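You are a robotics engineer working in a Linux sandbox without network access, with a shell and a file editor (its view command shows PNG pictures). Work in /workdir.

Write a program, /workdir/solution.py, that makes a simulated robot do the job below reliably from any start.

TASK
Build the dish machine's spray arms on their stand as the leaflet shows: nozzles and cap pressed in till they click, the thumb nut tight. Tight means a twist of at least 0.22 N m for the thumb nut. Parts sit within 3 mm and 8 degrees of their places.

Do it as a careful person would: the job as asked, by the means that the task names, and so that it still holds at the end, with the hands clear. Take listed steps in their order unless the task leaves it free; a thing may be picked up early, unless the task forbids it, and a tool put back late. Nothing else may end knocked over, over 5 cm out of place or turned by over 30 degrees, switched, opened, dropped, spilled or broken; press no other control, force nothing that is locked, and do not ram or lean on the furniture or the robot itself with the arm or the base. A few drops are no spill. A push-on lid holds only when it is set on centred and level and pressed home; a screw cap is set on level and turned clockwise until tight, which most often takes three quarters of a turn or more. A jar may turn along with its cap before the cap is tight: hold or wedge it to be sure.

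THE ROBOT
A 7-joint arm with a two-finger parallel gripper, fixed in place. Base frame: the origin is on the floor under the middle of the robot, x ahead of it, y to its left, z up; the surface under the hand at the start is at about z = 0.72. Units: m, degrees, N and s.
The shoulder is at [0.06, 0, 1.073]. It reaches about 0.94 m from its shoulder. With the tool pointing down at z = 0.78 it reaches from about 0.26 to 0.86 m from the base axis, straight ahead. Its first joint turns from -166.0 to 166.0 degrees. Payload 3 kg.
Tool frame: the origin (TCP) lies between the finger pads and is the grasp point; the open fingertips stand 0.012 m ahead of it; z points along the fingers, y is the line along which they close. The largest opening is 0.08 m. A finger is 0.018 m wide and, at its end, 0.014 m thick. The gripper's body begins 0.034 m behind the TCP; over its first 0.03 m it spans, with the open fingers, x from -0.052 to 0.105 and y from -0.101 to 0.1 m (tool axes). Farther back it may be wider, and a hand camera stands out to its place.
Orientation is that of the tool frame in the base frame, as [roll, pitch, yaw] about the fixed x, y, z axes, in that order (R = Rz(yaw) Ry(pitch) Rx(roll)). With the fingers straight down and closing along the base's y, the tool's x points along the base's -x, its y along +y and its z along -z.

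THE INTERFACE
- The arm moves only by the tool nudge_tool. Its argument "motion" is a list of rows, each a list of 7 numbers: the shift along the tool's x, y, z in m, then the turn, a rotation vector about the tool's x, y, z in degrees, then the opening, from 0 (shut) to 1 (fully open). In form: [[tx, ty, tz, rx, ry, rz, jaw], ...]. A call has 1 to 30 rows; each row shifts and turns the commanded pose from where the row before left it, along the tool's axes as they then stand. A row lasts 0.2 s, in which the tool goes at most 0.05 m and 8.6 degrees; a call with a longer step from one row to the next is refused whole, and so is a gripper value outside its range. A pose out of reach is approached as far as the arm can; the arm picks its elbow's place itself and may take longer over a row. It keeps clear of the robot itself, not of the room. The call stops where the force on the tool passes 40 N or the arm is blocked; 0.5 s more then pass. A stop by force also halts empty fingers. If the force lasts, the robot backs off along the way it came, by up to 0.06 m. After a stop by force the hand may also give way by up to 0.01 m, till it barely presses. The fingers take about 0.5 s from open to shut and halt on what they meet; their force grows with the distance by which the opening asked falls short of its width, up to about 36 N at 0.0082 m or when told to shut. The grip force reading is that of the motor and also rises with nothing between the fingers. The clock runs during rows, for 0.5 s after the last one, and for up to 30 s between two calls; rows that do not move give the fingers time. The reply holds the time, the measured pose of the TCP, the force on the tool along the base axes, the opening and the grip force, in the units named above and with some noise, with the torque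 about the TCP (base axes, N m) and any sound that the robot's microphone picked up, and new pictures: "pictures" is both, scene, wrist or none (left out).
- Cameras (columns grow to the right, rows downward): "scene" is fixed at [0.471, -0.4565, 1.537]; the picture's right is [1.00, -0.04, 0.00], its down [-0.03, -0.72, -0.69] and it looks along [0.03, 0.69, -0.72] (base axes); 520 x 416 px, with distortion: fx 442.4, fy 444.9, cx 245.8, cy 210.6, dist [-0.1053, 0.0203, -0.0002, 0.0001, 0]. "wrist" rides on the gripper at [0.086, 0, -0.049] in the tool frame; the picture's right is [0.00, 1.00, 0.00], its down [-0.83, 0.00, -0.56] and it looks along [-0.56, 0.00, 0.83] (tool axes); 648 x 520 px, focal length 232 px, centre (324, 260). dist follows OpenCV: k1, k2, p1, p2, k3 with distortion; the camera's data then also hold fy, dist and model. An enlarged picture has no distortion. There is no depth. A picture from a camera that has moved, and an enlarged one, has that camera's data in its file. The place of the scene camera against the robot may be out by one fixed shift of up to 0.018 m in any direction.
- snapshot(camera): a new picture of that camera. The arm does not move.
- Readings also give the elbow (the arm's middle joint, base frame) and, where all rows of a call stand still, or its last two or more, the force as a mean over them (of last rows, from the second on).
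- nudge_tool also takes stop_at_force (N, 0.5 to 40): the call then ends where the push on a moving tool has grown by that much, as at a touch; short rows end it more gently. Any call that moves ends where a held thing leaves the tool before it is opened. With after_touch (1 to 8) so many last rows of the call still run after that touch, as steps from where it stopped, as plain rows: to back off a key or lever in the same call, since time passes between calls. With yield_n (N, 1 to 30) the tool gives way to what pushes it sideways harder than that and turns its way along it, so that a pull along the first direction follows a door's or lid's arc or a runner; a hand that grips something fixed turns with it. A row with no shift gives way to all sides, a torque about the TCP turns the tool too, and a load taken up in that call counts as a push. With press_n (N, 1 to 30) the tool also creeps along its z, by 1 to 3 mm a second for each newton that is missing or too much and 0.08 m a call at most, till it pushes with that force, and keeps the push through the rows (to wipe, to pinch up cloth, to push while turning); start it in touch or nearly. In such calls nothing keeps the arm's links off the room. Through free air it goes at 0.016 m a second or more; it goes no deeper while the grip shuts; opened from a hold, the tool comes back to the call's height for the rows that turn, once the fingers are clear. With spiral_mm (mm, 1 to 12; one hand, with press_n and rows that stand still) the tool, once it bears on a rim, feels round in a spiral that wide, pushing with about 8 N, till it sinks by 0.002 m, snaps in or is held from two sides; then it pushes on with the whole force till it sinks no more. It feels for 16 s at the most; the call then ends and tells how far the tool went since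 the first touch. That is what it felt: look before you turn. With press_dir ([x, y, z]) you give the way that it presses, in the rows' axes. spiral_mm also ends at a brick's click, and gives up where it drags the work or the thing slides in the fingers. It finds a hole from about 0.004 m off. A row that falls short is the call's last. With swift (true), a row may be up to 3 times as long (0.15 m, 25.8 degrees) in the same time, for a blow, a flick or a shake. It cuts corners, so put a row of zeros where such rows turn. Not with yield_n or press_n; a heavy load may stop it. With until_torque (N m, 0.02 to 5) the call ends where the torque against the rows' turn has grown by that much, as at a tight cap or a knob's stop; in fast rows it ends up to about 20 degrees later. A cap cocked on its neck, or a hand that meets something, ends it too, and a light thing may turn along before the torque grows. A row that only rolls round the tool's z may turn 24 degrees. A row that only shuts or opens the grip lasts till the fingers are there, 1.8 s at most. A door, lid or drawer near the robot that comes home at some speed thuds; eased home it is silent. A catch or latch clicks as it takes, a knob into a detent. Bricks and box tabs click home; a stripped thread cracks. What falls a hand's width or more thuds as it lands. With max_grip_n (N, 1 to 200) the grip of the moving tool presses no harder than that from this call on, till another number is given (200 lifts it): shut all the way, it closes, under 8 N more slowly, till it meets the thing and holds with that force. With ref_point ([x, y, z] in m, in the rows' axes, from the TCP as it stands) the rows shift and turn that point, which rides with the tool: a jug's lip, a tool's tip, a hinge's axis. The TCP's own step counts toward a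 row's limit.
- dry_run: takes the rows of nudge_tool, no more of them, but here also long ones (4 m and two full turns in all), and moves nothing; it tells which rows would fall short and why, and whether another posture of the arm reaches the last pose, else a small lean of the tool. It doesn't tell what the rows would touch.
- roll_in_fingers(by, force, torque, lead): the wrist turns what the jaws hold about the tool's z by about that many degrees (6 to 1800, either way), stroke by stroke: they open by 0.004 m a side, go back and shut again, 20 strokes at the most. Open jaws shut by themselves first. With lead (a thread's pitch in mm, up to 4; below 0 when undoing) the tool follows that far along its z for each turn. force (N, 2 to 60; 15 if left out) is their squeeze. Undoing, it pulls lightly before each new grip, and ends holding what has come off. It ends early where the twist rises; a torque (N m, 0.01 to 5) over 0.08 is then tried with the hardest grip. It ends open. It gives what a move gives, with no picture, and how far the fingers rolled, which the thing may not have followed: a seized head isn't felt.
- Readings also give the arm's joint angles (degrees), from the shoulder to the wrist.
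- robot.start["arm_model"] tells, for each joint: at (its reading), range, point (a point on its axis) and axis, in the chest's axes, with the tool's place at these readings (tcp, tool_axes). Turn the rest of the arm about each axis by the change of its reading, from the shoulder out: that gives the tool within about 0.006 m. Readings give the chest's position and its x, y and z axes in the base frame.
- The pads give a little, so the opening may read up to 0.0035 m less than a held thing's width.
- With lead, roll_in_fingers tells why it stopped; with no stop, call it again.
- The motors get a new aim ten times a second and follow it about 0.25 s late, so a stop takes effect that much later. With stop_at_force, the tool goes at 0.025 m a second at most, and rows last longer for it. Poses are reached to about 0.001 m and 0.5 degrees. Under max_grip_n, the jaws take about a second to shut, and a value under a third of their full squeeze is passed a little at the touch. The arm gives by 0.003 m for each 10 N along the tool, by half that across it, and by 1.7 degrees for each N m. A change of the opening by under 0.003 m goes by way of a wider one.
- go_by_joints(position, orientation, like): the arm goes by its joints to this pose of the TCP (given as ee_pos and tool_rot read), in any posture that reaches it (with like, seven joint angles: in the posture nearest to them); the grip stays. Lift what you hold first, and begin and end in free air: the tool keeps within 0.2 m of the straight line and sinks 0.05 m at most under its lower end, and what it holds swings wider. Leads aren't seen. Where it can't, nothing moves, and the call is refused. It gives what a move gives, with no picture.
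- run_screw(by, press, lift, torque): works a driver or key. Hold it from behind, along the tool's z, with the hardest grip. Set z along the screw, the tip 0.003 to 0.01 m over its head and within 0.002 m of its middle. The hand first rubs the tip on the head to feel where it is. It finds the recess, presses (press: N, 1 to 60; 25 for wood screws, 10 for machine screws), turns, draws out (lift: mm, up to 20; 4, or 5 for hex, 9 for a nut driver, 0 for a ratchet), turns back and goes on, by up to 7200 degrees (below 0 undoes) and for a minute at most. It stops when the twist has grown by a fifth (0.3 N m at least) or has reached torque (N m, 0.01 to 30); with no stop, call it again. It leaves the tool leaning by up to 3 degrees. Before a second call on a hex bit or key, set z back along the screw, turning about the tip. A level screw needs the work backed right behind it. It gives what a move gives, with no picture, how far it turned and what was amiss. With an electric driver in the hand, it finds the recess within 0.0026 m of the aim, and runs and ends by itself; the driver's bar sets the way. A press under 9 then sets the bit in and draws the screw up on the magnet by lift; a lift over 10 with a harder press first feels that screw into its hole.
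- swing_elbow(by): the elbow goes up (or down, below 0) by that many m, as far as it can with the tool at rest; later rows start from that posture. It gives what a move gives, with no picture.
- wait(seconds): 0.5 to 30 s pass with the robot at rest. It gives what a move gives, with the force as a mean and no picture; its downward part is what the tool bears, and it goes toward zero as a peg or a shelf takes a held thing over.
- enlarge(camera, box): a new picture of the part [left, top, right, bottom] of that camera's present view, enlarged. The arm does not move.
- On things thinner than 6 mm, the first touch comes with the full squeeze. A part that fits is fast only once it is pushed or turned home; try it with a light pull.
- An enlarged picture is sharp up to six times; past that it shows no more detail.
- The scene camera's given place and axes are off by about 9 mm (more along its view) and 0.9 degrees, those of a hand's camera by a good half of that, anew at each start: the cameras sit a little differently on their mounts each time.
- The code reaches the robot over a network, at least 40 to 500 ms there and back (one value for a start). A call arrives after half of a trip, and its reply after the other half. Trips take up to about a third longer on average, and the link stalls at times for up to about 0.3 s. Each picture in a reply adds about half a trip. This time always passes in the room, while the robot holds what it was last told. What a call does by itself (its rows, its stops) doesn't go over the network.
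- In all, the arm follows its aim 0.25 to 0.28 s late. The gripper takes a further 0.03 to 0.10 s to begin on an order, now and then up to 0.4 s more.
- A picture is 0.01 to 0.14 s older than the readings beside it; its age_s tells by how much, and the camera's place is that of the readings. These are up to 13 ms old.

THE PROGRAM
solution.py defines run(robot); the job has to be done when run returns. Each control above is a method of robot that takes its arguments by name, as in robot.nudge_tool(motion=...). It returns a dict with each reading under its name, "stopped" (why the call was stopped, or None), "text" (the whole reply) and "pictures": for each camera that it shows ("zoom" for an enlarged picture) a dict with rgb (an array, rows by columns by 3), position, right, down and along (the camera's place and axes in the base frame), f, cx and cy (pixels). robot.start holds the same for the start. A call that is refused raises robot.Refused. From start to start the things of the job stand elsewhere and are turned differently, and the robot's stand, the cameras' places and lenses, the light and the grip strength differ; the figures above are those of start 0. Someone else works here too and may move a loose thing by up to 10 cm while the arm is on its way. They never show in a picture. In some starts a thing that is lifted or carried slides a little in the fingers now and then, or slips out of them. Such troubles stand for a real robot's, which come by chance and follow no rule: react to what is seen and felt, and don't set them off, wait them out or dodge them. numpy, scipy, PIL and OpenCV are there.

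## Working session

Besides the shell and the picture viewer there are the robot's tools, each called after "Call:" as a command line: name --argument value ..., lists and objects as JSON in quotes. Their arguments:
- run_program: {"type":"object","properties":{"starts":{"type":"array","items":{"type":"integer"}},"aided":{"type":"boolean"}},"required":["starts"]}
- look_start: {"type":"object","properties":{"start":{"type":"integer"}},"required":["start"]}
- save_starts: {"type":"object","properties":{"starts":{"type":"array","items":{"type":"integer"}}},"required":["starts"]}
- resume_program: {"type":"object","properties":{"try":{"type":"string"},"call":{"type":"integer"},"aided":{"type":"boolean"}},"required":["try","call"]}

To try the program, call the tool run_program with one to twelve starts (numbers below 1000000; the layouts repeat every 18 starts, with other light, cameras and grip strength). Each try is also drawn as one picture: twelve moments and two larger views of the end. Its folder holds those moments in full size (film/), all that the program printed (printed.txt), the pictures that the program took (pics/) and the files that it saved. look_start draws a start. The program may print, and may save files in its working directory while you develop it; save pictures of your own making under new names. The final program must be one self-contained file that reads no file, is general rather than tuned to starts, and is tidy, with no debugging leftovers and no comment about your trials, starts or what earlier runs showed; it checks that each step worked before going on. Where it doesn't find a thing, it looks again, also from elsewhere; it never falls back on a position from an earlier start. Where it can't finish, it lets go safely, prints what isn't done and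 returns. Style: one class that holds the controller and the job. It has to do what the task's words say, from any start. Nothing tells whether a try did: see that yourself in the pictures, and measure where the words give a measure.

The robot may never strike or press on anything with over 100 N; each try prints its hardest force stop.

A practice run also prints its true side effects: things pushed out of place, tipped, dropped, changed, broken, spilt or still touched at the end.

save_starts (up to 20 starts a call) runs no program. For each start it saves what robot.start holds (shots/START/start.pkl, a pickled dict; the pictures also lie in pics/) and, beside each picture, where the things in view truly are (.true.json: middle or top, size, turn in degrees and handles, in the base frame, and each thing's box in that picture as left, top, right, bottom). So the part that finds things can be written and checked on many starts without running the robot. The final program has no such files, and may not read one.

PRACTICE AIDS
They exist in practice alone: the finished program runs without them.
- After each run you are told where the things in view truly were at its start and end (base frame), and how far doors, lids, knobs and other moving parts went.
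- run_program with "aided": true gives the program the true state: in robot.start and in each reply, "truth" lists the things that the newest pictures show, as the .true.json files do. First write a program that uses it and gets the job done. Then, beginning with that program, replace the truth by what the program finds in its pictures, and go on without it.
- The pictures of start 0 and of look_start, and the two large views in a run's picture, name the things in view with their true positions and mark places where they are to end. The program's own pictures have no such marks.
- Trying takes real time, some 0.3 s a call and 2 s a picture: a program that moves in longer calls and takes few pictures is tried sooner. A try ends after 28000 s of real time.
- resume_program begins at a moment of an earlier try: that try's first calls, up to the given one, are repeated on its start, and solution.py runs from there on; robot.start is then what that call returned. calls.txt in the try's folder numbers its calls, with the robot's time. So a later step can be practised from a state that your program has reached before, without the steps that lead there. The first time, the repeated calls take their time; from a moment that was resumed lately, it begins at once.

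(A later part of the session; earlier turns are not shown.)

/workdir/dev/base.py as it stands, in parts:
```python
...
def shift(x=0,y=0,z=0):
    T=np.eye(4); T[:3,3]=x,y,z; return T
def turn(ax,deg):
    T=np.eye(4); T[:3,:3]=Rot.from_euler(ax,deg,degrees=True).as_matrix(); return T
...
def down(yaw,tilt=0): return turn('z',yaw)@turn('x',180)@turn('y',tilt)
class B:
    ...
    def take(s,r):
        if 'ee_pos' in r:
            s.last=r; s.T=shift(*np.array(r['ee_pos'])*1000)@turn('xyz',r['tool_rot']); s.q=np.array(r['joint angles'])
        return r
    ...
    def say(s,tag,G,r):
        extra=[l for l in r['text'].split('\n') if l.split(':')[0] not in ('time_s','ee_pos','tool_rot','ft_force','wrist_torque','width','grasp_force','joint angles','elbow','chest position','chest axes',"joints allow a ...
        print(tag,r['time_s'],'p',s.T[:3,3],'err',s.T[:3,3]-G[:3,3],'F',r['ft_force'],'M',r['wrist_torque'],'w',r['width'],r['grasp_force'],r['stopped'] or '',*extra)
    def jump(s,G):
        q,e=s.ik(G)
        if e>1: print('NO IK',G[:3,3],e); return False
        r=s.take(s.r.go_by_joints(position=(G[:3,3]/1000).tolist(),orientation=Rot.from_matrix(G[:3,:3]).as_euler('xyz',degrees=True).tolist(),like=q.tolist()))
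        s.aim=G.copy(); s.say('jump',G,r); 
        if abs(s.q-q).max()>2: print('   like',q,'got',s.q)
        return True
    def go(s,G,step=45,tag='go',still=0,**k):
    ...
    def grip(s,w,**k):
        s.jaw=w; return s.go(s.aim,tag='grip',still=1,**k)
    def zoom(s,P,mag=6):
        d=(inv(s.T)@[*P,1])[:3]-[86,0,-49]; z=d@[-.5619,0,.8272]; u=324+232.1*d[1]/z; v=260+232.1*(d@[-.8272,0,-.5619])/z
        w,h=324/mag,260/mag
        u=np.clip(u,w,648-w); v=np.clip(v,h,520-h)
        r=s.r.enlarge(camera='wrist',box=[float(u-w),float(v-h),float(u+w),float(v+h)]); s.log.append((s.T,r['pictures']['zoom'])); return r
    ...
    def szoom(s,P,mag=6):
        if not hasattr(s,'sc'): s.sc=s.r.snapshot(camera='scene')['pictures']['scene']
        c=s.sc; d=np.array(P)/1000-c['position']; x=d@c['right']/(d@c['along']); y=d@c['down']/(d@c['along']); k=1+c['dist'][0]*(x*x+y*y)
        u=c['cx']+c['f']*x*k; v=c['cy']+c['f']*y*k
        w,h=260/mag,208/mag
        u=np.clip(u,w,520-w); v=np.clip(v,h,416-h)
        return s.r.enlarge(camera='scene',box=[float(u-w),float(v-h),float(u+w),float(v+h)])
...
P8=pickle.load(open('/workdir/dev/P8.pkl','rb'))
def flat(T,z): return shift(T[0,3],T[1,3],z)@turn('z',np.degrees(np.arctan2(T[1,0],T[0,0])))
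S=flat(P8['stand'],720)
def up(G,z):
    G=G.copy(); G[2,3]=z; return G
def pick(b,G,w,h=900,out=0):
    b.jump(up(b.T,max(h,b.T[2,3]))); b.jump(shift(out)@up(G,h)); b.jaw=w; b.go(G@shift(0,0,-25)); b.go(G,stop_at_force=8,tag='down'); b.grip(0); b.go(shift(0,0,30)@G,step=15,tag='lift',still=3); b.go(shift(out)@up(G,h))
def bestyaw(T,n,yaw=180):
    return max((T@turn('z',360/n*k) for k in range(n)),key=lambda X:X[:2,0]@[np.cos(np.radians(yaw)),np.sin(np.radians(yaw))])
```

View /workdir/tmp/m.png

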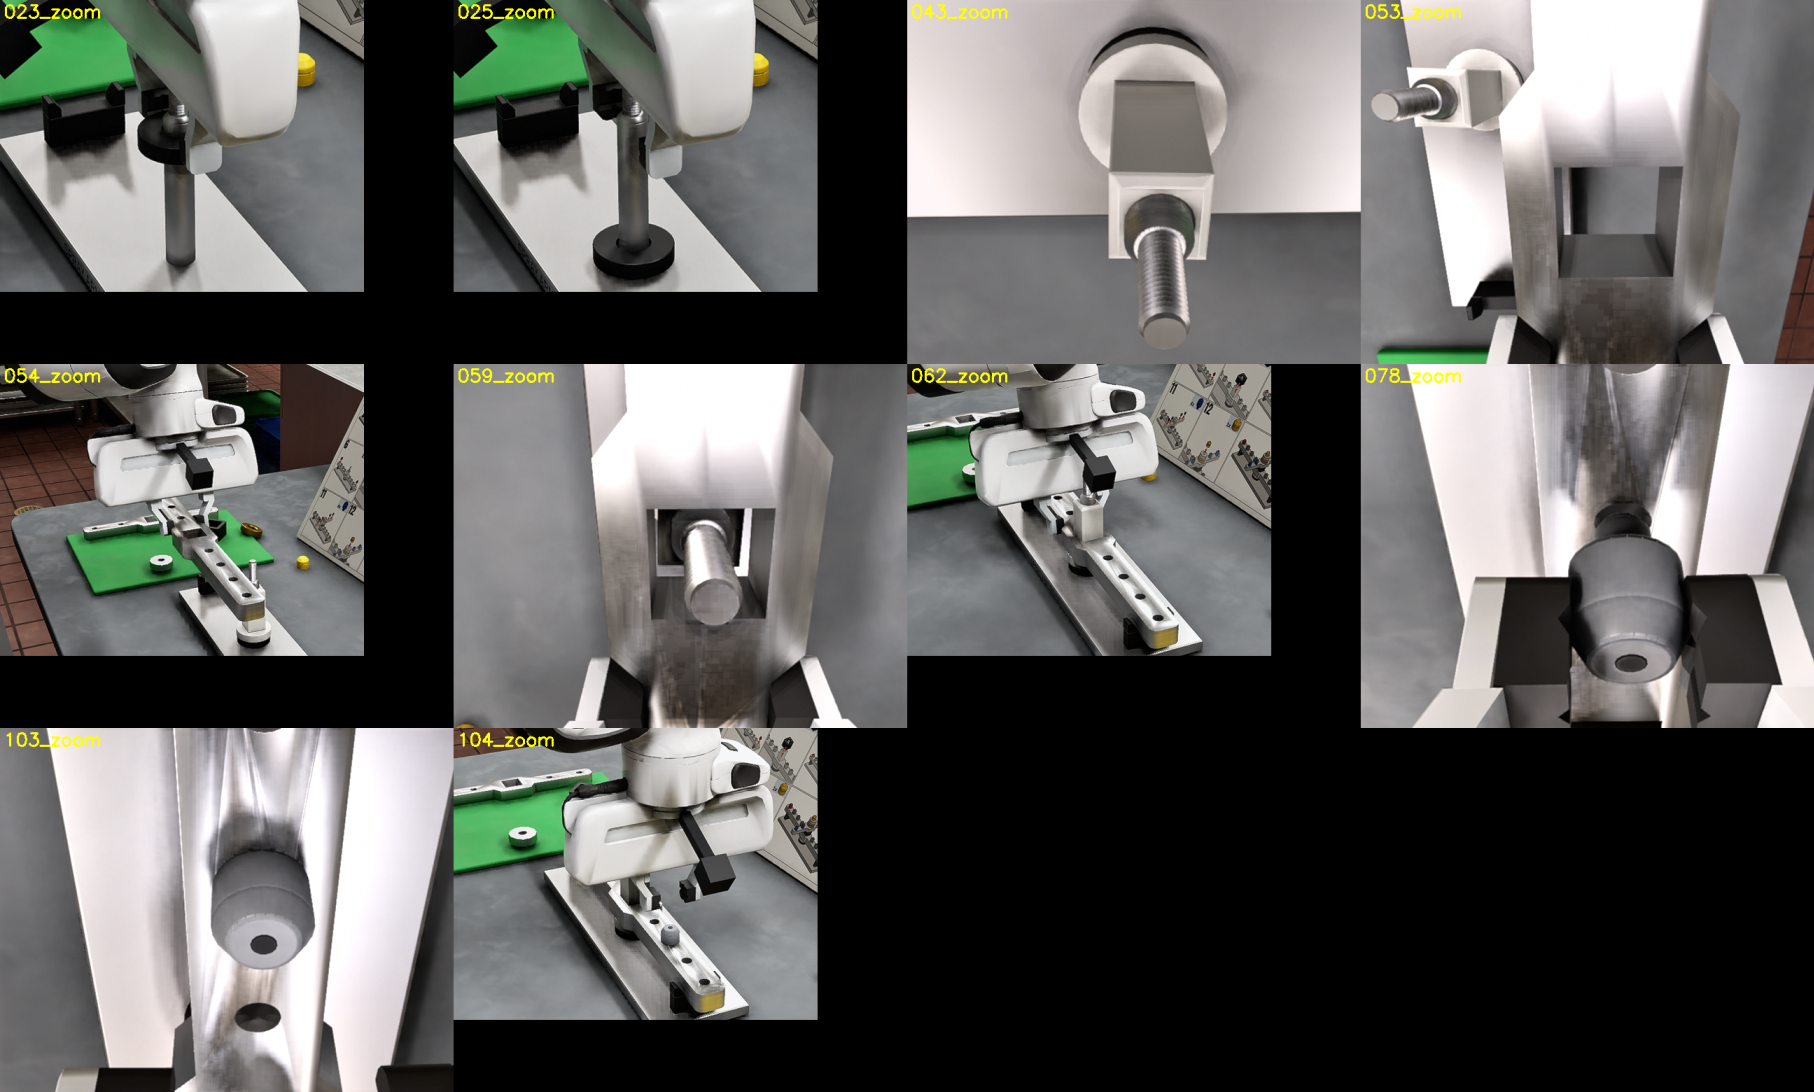

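```bash
cd /workdir; python3 - <<'E'
s=open('dev/base.py').read()
s=s.replace("r['stopped'] or '',*extra)","*[e[:230] for e in extra],[(t['centre'],t['yaw'],t['tilt']) for t in r.get('truth',[]) if t['name']==getattr(s,'watch','') and np.linalg.norm(np.array(t['centre'])*1000-s.T[:3,3])<getattr(s,'near',36)])")
s=s.replace("print(tag,r['time_s'],'p',s.T[:3,3],'err',s.T[:3,3]-G[:3,3],","print(tag,r['time_s'],'p',s.T[:3,3],")
open('dev/base.py','w').write(s)
E
cat dev/base.py > solution.py; cat >> solution.py <<'E'
def run(robot):
    b=B(robot); b.jaw=30; b.watch='wash nozzle'; robot.snapshot(camera='scene')
    print('--nozzle press_n'); pick(b,shift(547,-419,739)@down(140),29)
    G=S@shift(130,0,46+19)@down(0); b.jump(up(G,900)); b.go(shift(0,0,11)@G,still=2,tag='A'); b.go(b.aim,still=8,press_n=12,tag='PRESS');  b.go(b.aim,still=4,press_n=12,tag='PRESS'); b.go(shift(0,0,2)@b.aim,still=2,tag='pull');  b.go(shift(0,0,-2)@b.aim); b.grip(28); b.go(up(G,900))
    print('--nozzle tilted'); pick(b,shift(558,-304,736)@down(0,45)@shift(0,0,-3.5),29)
    G=S@shift(-91,0,46+16)@down(-90,45)@shift(0,0,-3.5); b.jump(up(G,900)); b.go(shift(0,0,12)@G,still=2,tag='A'); 
    for z in (8,6,4,2,0,-2): b.go(shift(0,0,z)@G,still=2,tag='press %d'%z)
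    b.go(G); b.grip(28); b.go(up(G,900))
    print('--nozzle off 2.5'); pick(b,shift(567,-249,739)@down(180),29)
    G=S@shift(-130+2.5,0,46+19)@down(0); b.jump(up(G,900)); b.go(shift(0,0,11)@G,still=2,tag='A'); b.go(b.aim,still=3,press_n=12,spiral_mm=4,tag='SPIRAL'); b.grip(28); b.go(up(G,900))
    G=S@down(-90)
    b.near=100
    b.watch='square spacer'; print('--spacer'); pick(b,bestyaw(flat(P8['spacer'],728),4,210)@shift(0,0,23)@down(0),48)
    b.jump(up(G,900)); b.go(up(G,880),still=2); b.go(up(G,820),stop_at_force=8,tag='IN'); b.grip(44); b.go(up(G,900))
    b.watch='short rinse arm'; print('--rinse'); A=bestyaw(flat(P8['rinse arm'],728),2); K=shift(-41,0,16)@down(0,0); pick(b,A@K,34)
    H=S@turn('z',-90)@K; b.jump(up(H,900)); b.go(up(H,872),still=3,tag='A'); b.go(up(H,812),stop_at_force=8,tag='IN'); b.grip(32); b.go(up(H,900))
    b.watch='bronze collar'; print('--collar'); pick(b,bestyaw(P8['collar'],36,180)@shift(0,0,13.5)@down(0),50)
    b.jump(up(G,900)); b.go(up(G,870),still=2); b.go(up(G,825),stop_at_force=8,tag='IN'); b.grip(46); b.go(up(G,900))
    b.watch='thumb nut'; print('--nut'); pick(b,bestyaw(flat(P8['thumb nut'],728),12,210)@shift(0,0,16)@down(0),48)
    b.jump(up(G,900)); b.go(up(G,872),still=2); b.zoom(b.T[:3,3]-[0,0,15],3); robot.snapshot(camera='scene'); b.go(up(G,835),stop_at_force=5,tag='IN')
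    for k in range(6):
        r=b.take(robot.roll_in_fingers(by=1080,force=20,torque=.3,lead=1.5)); b.say('ROLL',G,r)
        if r['stopped']: break
    b.szoom((458,5,830)); b.zoom(b.T[:3,3],3)
    print(r['text']); print(' '*3000)
E
```

```text
(no output)
```

Call:
resume_program --try "008_start8" --call 84 --aided true

```text
start 8: the program crashed; ended at 176 s after 24 calls; force stops 0; side effects: grey nozzle is still touched; picture: runs/009_start8/film.png
truly, at the start (base frame, m): spindle stand middle [0.458, 0.005, 0.785], turned -90.0 degrees; thrust ring middle [0.25, 0.298, 0.725], turned -173.0 degrees; square hub middle [0.275, 0.399, 0.758], turned -71.0 degrees; long wash arm middle [0.301, 0.026, 0.73], turned -90.0 degrees; square spacer middle [0.527, 0.347, 0.74], turned 46.0 degrees; short rinse arm middle [0.445, 0.424, 0.736], turned -1.0 degrees; bronze collar middle [0.593, 0.339, 0.732], turned -64.0 degrees; thumb nut middle [0.412, 0.266, 0.736], turned -88.0 degrees; spindle cap middle [0.622, 0.197, 0.729], turned -27.0 degrees; wash nozzle middle [0.558, -0.304, 0.732], turned 87.0 degrees; wash nozzle middle [0.547, -0.419, 0.732], turned 143.0 degrees; wash nozzle middle [0.359, -0.175, 0.732], turned 116.0 degrees; wash nozzle middle [0.469, -0.46, 0.732], turned -147.0 degrees; wash nozzle middle [0.256, -0.199, 0.732], turned -136.0 degrees; wash nozzle middle [0.567, -0.249, 0.732], turned -52.0 degrees; corner nozzle middle [0.299, -0.227, 0.732], turned 104.0 degrees
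truly, at the end (base frame, m): spindle stand middle [0.458, 0.005, 0.785], turned -90.0 degrees; thrust ring middle [0.458, 0.005, 0.74], turned 136.0 degrees; square hub middle [0.458, 0.005, 0.779], turned -90.0 degrees; long wash arm middle [0.458, 0.005, 0.765], turned -90.0 degrees; square spacer middle [0.527, 0.347, 0.74], turned 46.0 degrees; short rinse arm middle [0.445, 0.424, 0.736], turned -1.0 degrees; thumb nut middle [0.412, 0.266, 0.736], turned -88.0 degrees; wash nozzle middle [0.559, -0.305, 0.89], turned 87.0 degrees; wash nozzle middle [0.458, -0.125, 0.78], turned -87.0 degrees; wash nozzle middle [0.359, -0.175, 0.732], turned 116.0 degrees; wash nozzle middle [0.458, -0.086, 0.778], turned -16.0 degrees; wash nozzle middle [0.256, -0.199, 0.732], turned -136.0 degrees; wash nozzle middle [0.567, -0.249, 0.732], turned -52.0 degrees; corner nozzle middle [0.299, -0.227, 0.732], turned 104.0 degrees; corner nozzle middle [0.62, -0.152, 0.732], turned -74.0 degrees; rinse nozzle middle [0.61, -0.251, 0.732], turned -59.0 degrees
-0.125, 0.78], -87.0, 0)]
grip 161.0 p [ 457.9 -125.   787.3] F [0.6, 0.0, 1.1] M [-0.01, -0.01, 0.0] w 0.028 0.0 mean force: [-0.49, 0.13, 0.89] [([0.458, -0.125, 0.78], -87.0, 0)]
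go 162.5 p [ 457.7 -126.1  894.8] F [0.9, 0.2, -0.6] M [-0.01, 0.01, 0.0] w 0.028 0.0 []
--nozzle tilted
jump 163.6 p [ 457.8 -126.1  899.6] F [0.2, 0.1, 0.0] M [0.04, 0.0, 0.04] w 0.028 0.0 []
jump 166.7 p [ 555.3 -304.5  899.3] F [-0.3, 0.0, 0.6] M [0.02, 0.01, -0.01] w 0.028 0.0 []
   like [ -90.1    36.09   43.58  133.63  -60.07  -15.1  -176.03] got [ -88.6   35.7   41.7  132.4  -64.6  -15.5 -171.2]
go 168.3 p [ 537.5 -302.8  757. ] F [0.0, 0.3, -0.1] M [0.04, -0.01, 0.01] w 0.0291 0.2 [([0.558, -0.304, 0.732], 87.0, 0)]
down 170.5 p [ 554.2 -302.3  740.6] F [0.4, 1.9, 2.2] M [-0.01, 0.13, -0.05] w 0.0291 0.0 stopped in row 1: the force on the tool changed by as much as was asked; the commanded pose now lies on the row's line, as far along as the tool got [([0.558, -0.304, 0.732], 87.0, 0)]
grip 172.0 p [ 553.9 -302.6  740.6] F [-0.4, -0.1, 0.0] M [-0.01, 0.01, -0.01] w 0.0179 23.7 mean force: [0.21, 0.2, 0.55] [([0.558, -0.303, 0.732], 87.0, 0)]
lift 173.8 p [ 555.3 -305.4  768.1] F [-0.3, 0.4, 0.3] M [0.04, 0.02, 0.04] w 0.0179 24.3 mean force: [0.05, -0.12, -0.11] [([0.559, -0.305, 0.76], 87.0, 0)]
go 175.2 p [ 554.4 -304.1  898.9] F [0.2, 1.0, 0.5] M [0.0, 0.01, -0.03] w 0.0179 24.5 [([0.558, -0.304, 0.891], 87.0, 0)]
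Traceback (most recent call last):
  File "solution.py", line 105, in run
    G=S@shift(-91,0,46+16)@down(-90,45)@shift(0,0,-3.5); b.jump(up(G,900)); b.go(shift(0,0,12)@G,still=2,tag='A');
                                                         ~~~~~~^^^^^^^^^^^
  File "solution.py", line 42, in jump
    r=s.take(s.r.go_by_joints(position=(G[:3,3]/1000).tolist(),orientation=Rot.from_matrix(G[:3,:3]).as_euler('xyz',degrees=True).tolist(),like=q.tolist()))
             ~~~~~~~~~~~~~~~~^^^^^^^^^^^^^^^^^^^^^^^^^^^^^^^^^^^^^^^^^^^^^^^^^^^^^^^^^^^^^^^^^^^^^^^^^^^^^^^^^^^^^^^^^^^^^^^^^^^^^^^^^^^^^^^^^^^^^^^^^^^^^^
Refused: it found no way there; nothing moved
```

```bash
cd /workdir; grep -v -E '^(jump|   like|     |down|lift)' runs/009_start8/printed.txt | sed -E 's/  +/ /g; s/, /,/g; s/; the commanded pose now lies.*tool got//' | awk '!/^go/ || /heard|stop/'
```

```text
--nozzle press_n
grip 143.5 p [ 546.6 -418.7 739.2] F [0.3,-0.6,1.4] M [0.01,-0.02,0.01] w 0.0176 23.9 mean force: [0.02,0.01,-0.22] [([0.547,-0.419,0.732],143.0,0)]
A 152.2 p [ 457.9 -125.1 795.6] F [0.6,0.4,0.0] M [0.01,0.01,0.04] w 0.0176 23.4 mean force: [0.36,-0.43,-0.27] [([0.458,-0.125,0.789],-87.0,0)]
PRESS 154.9 p [ 458.1 -125. 787.2] F [-4.2,0.8,12.1] M [0.05,-0.07,0.01] w 0.0176 24.6 mean force: [-2.65,0.68,8.34] [([0.458,-0.125,0.78],-87.0,0)]
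PRESS 156.7 p [ 458.1 -125. 787.2] F [-5.3,1.3,14.9] M [0.07,-0.02,0.0] w 0.0176 23.4 mean force: [-4.4,1.12,12.59] [([0.458,-0.125,0.78],-87.0,0)]
pull 158.1 p [ 458. -125. 787.2] F [-3.0,1.1,7.2] M [-0.02,-0.03,-0.01] w 0.0176 24.1 mean force: [-2.4,0.74,6.4] [([0.458,-0.125,0.78],-87.0,0)]
grip 161.0 p [ 457.9 -125. 787.3] F [0.6,0.0,1.1] M [-0.01,-0.01,0.0] w 0.028 0.0 mean force: [-0.49,0.13,0.89] [([0.458,-0.125,0.78],-87.0,0)]
--nozzle tilted
grip 172.0 p [ 553.9 -302.6 740.6] F [-0.4,-0.1,0.0] M [-0.01,0.01,-0.01] w 0.0179 23.7 mean force: [0.21,0.2,0.55] [([0.558,-0.303,0.732],87.0,0)]
Traceback (most recent call last):
 File "solution.py",line 105,in run
 G=S@shift(-91,0,46+16)@down(-90,45)@shift(0,0,-3.5); b.jump(up(G,900)); b.go(shift(0,0,12)@G,still=2,tag='A');
 File "solution.py",line 42,in jump
 r=s.take(s.r.go_by_joints(position=(G[:3,3]/1000).tolist(),orientation=Rot.from_matrix(G[:3,:3]).as_euler('xyz',degrees=True).tolist(),like=q.tolist()))
Refused: it found no way there; nothing moved
```

```bash
cd /workdir && ls -la . dev src runs shots | head -120 && cat dev/base.py
```

```text
.:
total 48
drwxr-xr-x  9 agent agent 4096 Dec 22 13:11 .
drwxr-xr-x 22 root  root  4096 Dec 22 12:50 ..
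drwxr-xr-x  2 agent agent 4096 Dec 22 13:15 dev
drwxr-xr-x  2 agent agent 4096 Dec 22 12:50 pics
drwxr-xr-x 10 agent agent 4096 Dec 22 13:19 runs
drwxr-xr-x 20 agent agent 4096 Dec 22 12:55 shots
-rw-r--r--  1 agent agent 8519 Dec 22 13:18 solution.py
drwxr-xr-x  2 agent agent 4096 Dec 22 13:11 src
drwxr-xr-x  3 agent agent 4096 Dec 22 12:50 start0
drwxr-xr-x  2 agent agent 4096 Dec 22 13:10 tmp

dev:
total 60
drwxr-xr-x 2 agent agent 4096 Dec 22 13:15 .
drwxr-xr-x 9 agent agent 4096 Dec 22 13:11 ..
-rw-r--r-- 1 agent agent 2677 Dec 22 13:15 P8.pkl
-rw-r--r-- 1 agent agent 6210 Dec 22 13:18 base.py
-rw-r--r-- 1 agent agent 1731 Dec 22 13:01 cal.py
-rw-r--r-- 1 agent agent 1498 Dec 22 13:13 data8.py
-rw-r--r-- 1 agent agent  769 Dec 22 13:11 eng.py
-rw-r--r-- 1 agent agent  807 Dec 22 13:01 hand.py
-rw-r--r-- 1 agent agent  647 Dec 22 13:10 m1.py
-rw-r--r-- 1 agent agent 2170 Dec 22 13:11 m2.py
-rw-r--r-- 1 agent agent 2278 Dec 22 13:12 m3.py
-rw-r--r-- 1 agent agent  846 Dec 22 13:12 m4.py
-rw-r--r-- 1 agent agent 3831 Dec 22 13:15 m5.py
-rw-r--r-- 1 agent agent  788 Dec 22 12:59 mont.py

runs:
total 40
drwxr-xr-x 10 agent agent 4096 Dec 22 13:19 .
drwxr-xr-x  9 agent agent 4096 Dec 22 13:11 ..
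drwxr-xr-x  4 agent agent 4096 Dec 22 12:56 002_start11
drwxr-xr-x  4 agent agent 4096 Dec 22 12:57 003_start11
drwxr-xr-x  4 agent agent 4096 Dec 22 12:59 004_start14
drwxr-xr-x  4 agent agent 4096 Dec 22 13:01 005_start8
drwxr-xr-x  4 agent agent 4096 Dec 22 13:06 006_start8
drwxr-xr-x  4 agent agent 4096 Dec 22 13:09 007_start8
drwxr-xr-x  4 agent agent 4096 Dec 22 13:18 008_start8
drwxr-xr-x  4 agent agent 4096 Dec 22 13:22 009_start8

shots:
total 80
drwxr-xr-x 20 agent agent 4096 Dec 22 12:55 .
drwxr-xr-x  9 agent agent 4096 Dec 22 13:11 ..
drwxr-xr-x  3 agent agent 4096 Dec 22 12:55 0
drwxr-xr-x  3 agent agent 4096 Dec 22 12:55 1
drwxr-xr-x  3 agent agent 4096 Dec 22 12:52 10
drwxr-xr-x  3 agent agent 4096 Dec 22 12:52 11
drwxr-xr-x  3 agent agent 4096 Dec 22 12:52 12
drwxr-xr-x  3 agent agent 4096 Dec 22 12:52 13
drwxr-xr-x  3 agent agent 4096 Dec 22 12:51 14
drwxr-xr-x  3 agent agent 4096 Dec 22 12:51 15
drwxr-xr-x  3 agent agent 4096 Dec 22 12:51 16
drwxr-xr-x  3 agent agent 4096 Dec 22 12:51 17
drwxr-xr-x  3 agent agent 4096 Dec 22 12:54 2
drwxr-xr-x  3 agent agent 4096 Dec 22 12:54 3
drwxr-xr-x  3 agent agent 4096 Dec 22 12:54 4
drwxr-xr-x  3 agent agent 4096 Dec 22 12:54 5
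drwxr-xr-x  3 agent agent 4096 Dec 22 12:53 6
drwxr-xr-x  3 agent agent 4096 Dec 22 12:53 7
drwxr-xr-x  3 agent agent 4096 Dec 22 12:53 8
drwxr-xr-x  3 agent agent 4096 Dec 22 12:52 9

src:
total 32
drwxr-xr-x 2 agent agent 4096 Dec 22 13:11 .
drwxr-xr-x 9 agent agent 4096 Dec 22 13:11 ..
-rw-r--r-- 1 agent agent 5749 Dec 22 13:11 00_head.py
-rw-r--r-- 1 agent agent 2802 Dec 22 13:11 01_shapes.py
-rw-r--r-- 1 agent agent 9865 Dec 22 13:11 20_vision.py
import numpy as np, cv2, pickle, time, os
from scipy.spatial.transform import Rotation as Rot
np.set_printoptions(precision=2,suppress=True,linewidth=200)
def shift(x=0,y=0,z=0):
    T=np.eye(4); T[:3,3]=x,y,z; return T
def turn(ax,deg):
    T=np.eye(4); T[:3,:3]=Rot.from_euler(ax,deg,degrees=True).as_matrix(); return T
inv=np.linalg.inv
def down(yaw,tilt=0): return turn('z',yaw)@turn('x',180)@turn('y',tilt)
class B:
    def __init__(s,robot):
        s.r=robot; s.take(robot.start); s.jaw=80; s.log=[]; s.aim=s.T.copy()
        m=robot.start.get('arm_model') or pickle.load(open('/workdir/shots/0/start.pkl','rb'))['arm_model']
        c=np.array(robot.start['chest position'])*1000
        s.q0=np.array(m['at']); s.lim=np.array(m['range']); s.pt=np.array(m['point'])*1000+c; s.ax=np.array(m['axis']); s.ax/=np.linalg.norm(s.ax,axis=1)[:,None]
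        s.T0=shift(*(np.array(m['tcp'])*1000+c)); s.T0[:3,:3]=Rot.from_matrix(np.array(m['tool_axes']).T).as_matrix()
    def take(s,r):
        if 'ee_pos' in r:
            s.last=r; s.T=shift(*np.array(r['ee_pos'])*1000)@turn('xyz',r['tool_rot']); s.q=np.array(r['joint angles'])
        return r
    def fk(s,q):
        T=np.eye(4); A=[];P=[]
        for i in range(7):
            A.append(T[:3,:3]@s.ax[i]); P.append(T[:3,:3]@s.pt[i]+T[:3,3])
            M=np.eye(4); M[:3,:3]=Rot.from_rotvec(s.ax[i]*np.radians(q[i]-s.q0[i])).as_matrix(); M[:3,3]=s.pt[i]-M[:3,:3]@s.pt[i]; T=T@M
        T=T@s.T0; A=np.array(A)
        return T,np.vstack([np.cross(A,T[:3,3]-np.array(P)).T/300,A.T])
    def ik(s,G):
        az=np.degrees(np.arctan2(G[1,3],G[0,3]-60)); yaw=np.degrees(np.arctan2(G[1,1],G[0,1]))-90
        q=np.array([az,15,0,130,0,40,(az-yaw+225)%360-225.])
        for i in range(150):
            T,J=s.fk(q); e=np.r_[(G[:3,3]-T[:3,3])/300,Rot.from_matrix(G[:3,:3]@T[:3,:3].T).as_rotvec()]
            Ji=J.T@inv(J@J.T+1e-3*np.eye(6)); n=-np.radians(q)*[0,0,.2,0,.05,0,0]*(i<130)
            d=np.degrees(n+Ji@(e-J@n)); q=np.clip(q+d/max(1,abs(d).max()/15),*s.lim.T)
        return q,np.linalg.norm(e)*300
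    def say(s,tag,G,r):
        extra=[l for l in r['text'].split('\n') if l.split(':')[0] not in ('time_s','ee_pos','tool_rot','ft_force','wrist_torque','width','grasp_force','joint angles','elbow','chest position','chest axes',"joints allow a turn about the tool's z of")]
        print(tag,r['time_s'],'p',s.T[:3,3],'F',r['ft_force'],'M',r['wrist_torque'],'w',r['width'],r['grasp_force'],*[e[:230] for e in extra],[(t['centre'],t['yaw'],t['tilt']) for t in r.get('truth',[]) if t['name']==getattr(s,'watch','') and np.linalg.norm(np.array(t['centre'])*1000-s.T[:3,3])<getattr(s,'near',36)])
    def jump(s,G):
        q,e=s.ik(G)
        if e>1: print('NO IK',G[:3,3],e); return False
        r=s.take(s.r.go_by_joints(position=(G[:3,3]/1000).tolist(),orientation=Rot.from_matrix(G[:3,:3]).as_euler('xyz',degrees=True).tolist(),like=q.tolist()))
        s.aim=G.copy(); s.say('jump',G,r); 
        if abs(s.q-q).max()>2: print('   like',q,'got',s.q)
        return True
    def go(s,G,step=45,tag='go',still=0,**k):
        rv=Rot.from_matrix(s.aim[:3,:3].T@G[:3,:3]).as_rotvec(degrees=True); d=G[:3,3]-s.aim[:3,3]
        n=max(1,int(np.ceil(max(np.linalg.norm(d)/step,np.linalg.norm(rv)/8))))
        rows=[];Rc=s.aim[:3,:3]
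        for i in range(n):
            rows.append([*map(float,Rc.T@d/n/1000),*map(float,rv/n),s.jaw/80]); Rc=Rc@Rot.from_rotvec(rv/n,degrees=True).as_matrix()
        rows+=[[0]*6+[s.jaw/80]]*still
        for i in range(0,len(rows),30): r=s.take(s.r.nudge_tool(motion=rows[i:i+30],**k))
        s.aim=G.copy()
        if r['stopped'] or 'press_n' in k or np.linalg.norm(s.T[:3,3]-G[:3,3])>12: s.aim=s.T.copy()
        s.say(tag,G,r); return r
    def fine(s,G,n=2):
        s.go(G,still=1)
        for i in range(n):
            if np.linalg.norm(s.T[:3,3]-G[:3,3])<.25: break
            s.go(G@inv(s.T)@s.aim,tag='  fix',still=1)
    def grip(s,w,**k):
        s.jaw=w; return s.go(s.aim,tag='grip',still=1,**k)
    def zoom(s,P,mag=6):
        d=(inv(s.T)@[*P,1])[:3]-[86,0,-49]; z=d@[-.5619,0,.8272]; u=324+232.1*d[1]/z; v=260+232.1*(d@[-.8272,0,-.5619])/z
        w,h=324/mag,260/mag
        u=np.clip(u,w,648-w); v=np.clip(v,h,520-h)
        r=s.r.enlarge(camera='wrist',box=[float(u-w),float(v-h),float(u+w),float(v+h)]); s.log.append((s.T,r['pictures']['zoom'])); return r
    def snap(s):
        r=s.r.snapshot(camera='wrist'); s.log.append((s.T,r['pictures']['wrist'])); return r
    def szoom(s,P,mag=6):
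        if not hasattr(s,'sc'): s.sc=s.r.snapshot(camera='scene')['pictures']['scene']
        c=s.sc; d=np.array(P)/1000-c['position']; x=d@c['right']/(d@c['along']); y=d@c['down']/(d@c['along']); k=1+c['dist'][0]*(x*x+y*y)
        u=c['cx']+c['f']*x*k; v=c['cy']+c['f']*y*k
        w,h=260/mag,208/mag
        u=np.clip(u,w,520-w); v=np.clip(v,h,416-h)
        return s.r.enlarge(camera='scene',box=[float(u-w),float(v-h),float(u+w),float(v+h)])
    def look(s,P,yaw,dist,tilt=0,off=20,mag=1):
        a=np.radians(off); G=shift(*P)@down(yaw,tilt)@shift(-86+dist*np.sin(a),0,49-dist*np.cos(a))
        if s.ik(G)[1]>1: print('skip'); return False
        if np.linalg.norm(G[:2,3]-s.T[:2,3])>90 or G[2,3]<880 and np.hypot(P[0]-458,P[1]-5)<160:
            for X in (s.T,G):
                U=X.copy(); U[2,3]=max(U[2,3],930)
                for k in range(8):
                    if s.ik(U)[1]<1: break
                    U[:2,3]*=1.05
                s.jump(U)
        s.jump(G); s.take(s.r.wait(seconds=.5))
        s.zoom(P,mag) if mag>1 else s.snap()
        return True
P8=pickle.load(open('/workdir/dev/P8.pkl','rb'))
def flat(T,z): return shift(T[0,3],T[1,3],z)@turn('z',np.degrees(np.arctan2(T[1,0],T[0,0])))
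S=flat(P8['stand'],720)
def up(G,z):
    G=G.copy(); G[2,3]=z; return G
def pick(b,G,w,h=900,out=0):
    b.jump(up(b.T,max(h,b.T[2,3]))); b.jump(shift(out)@up(G,h)); b.jaw=w; b.go(G@shift(0,0,-25)); b.go(G,stop_at_force=8,tag='down'); b.grip(0); b.go(shift(0,0,30)@G,step=15,tag='lift',still=3); b.go(shift(out)@up(G,h))
def bestyaw(T,n,yaw=180):
    return max((T@turn('z',360/n*k) for k in range(n)),key=lambda X:X[:2,0]@[np.cos(np.radians(yaw)),np.sin(np.radians(yaw))])
```

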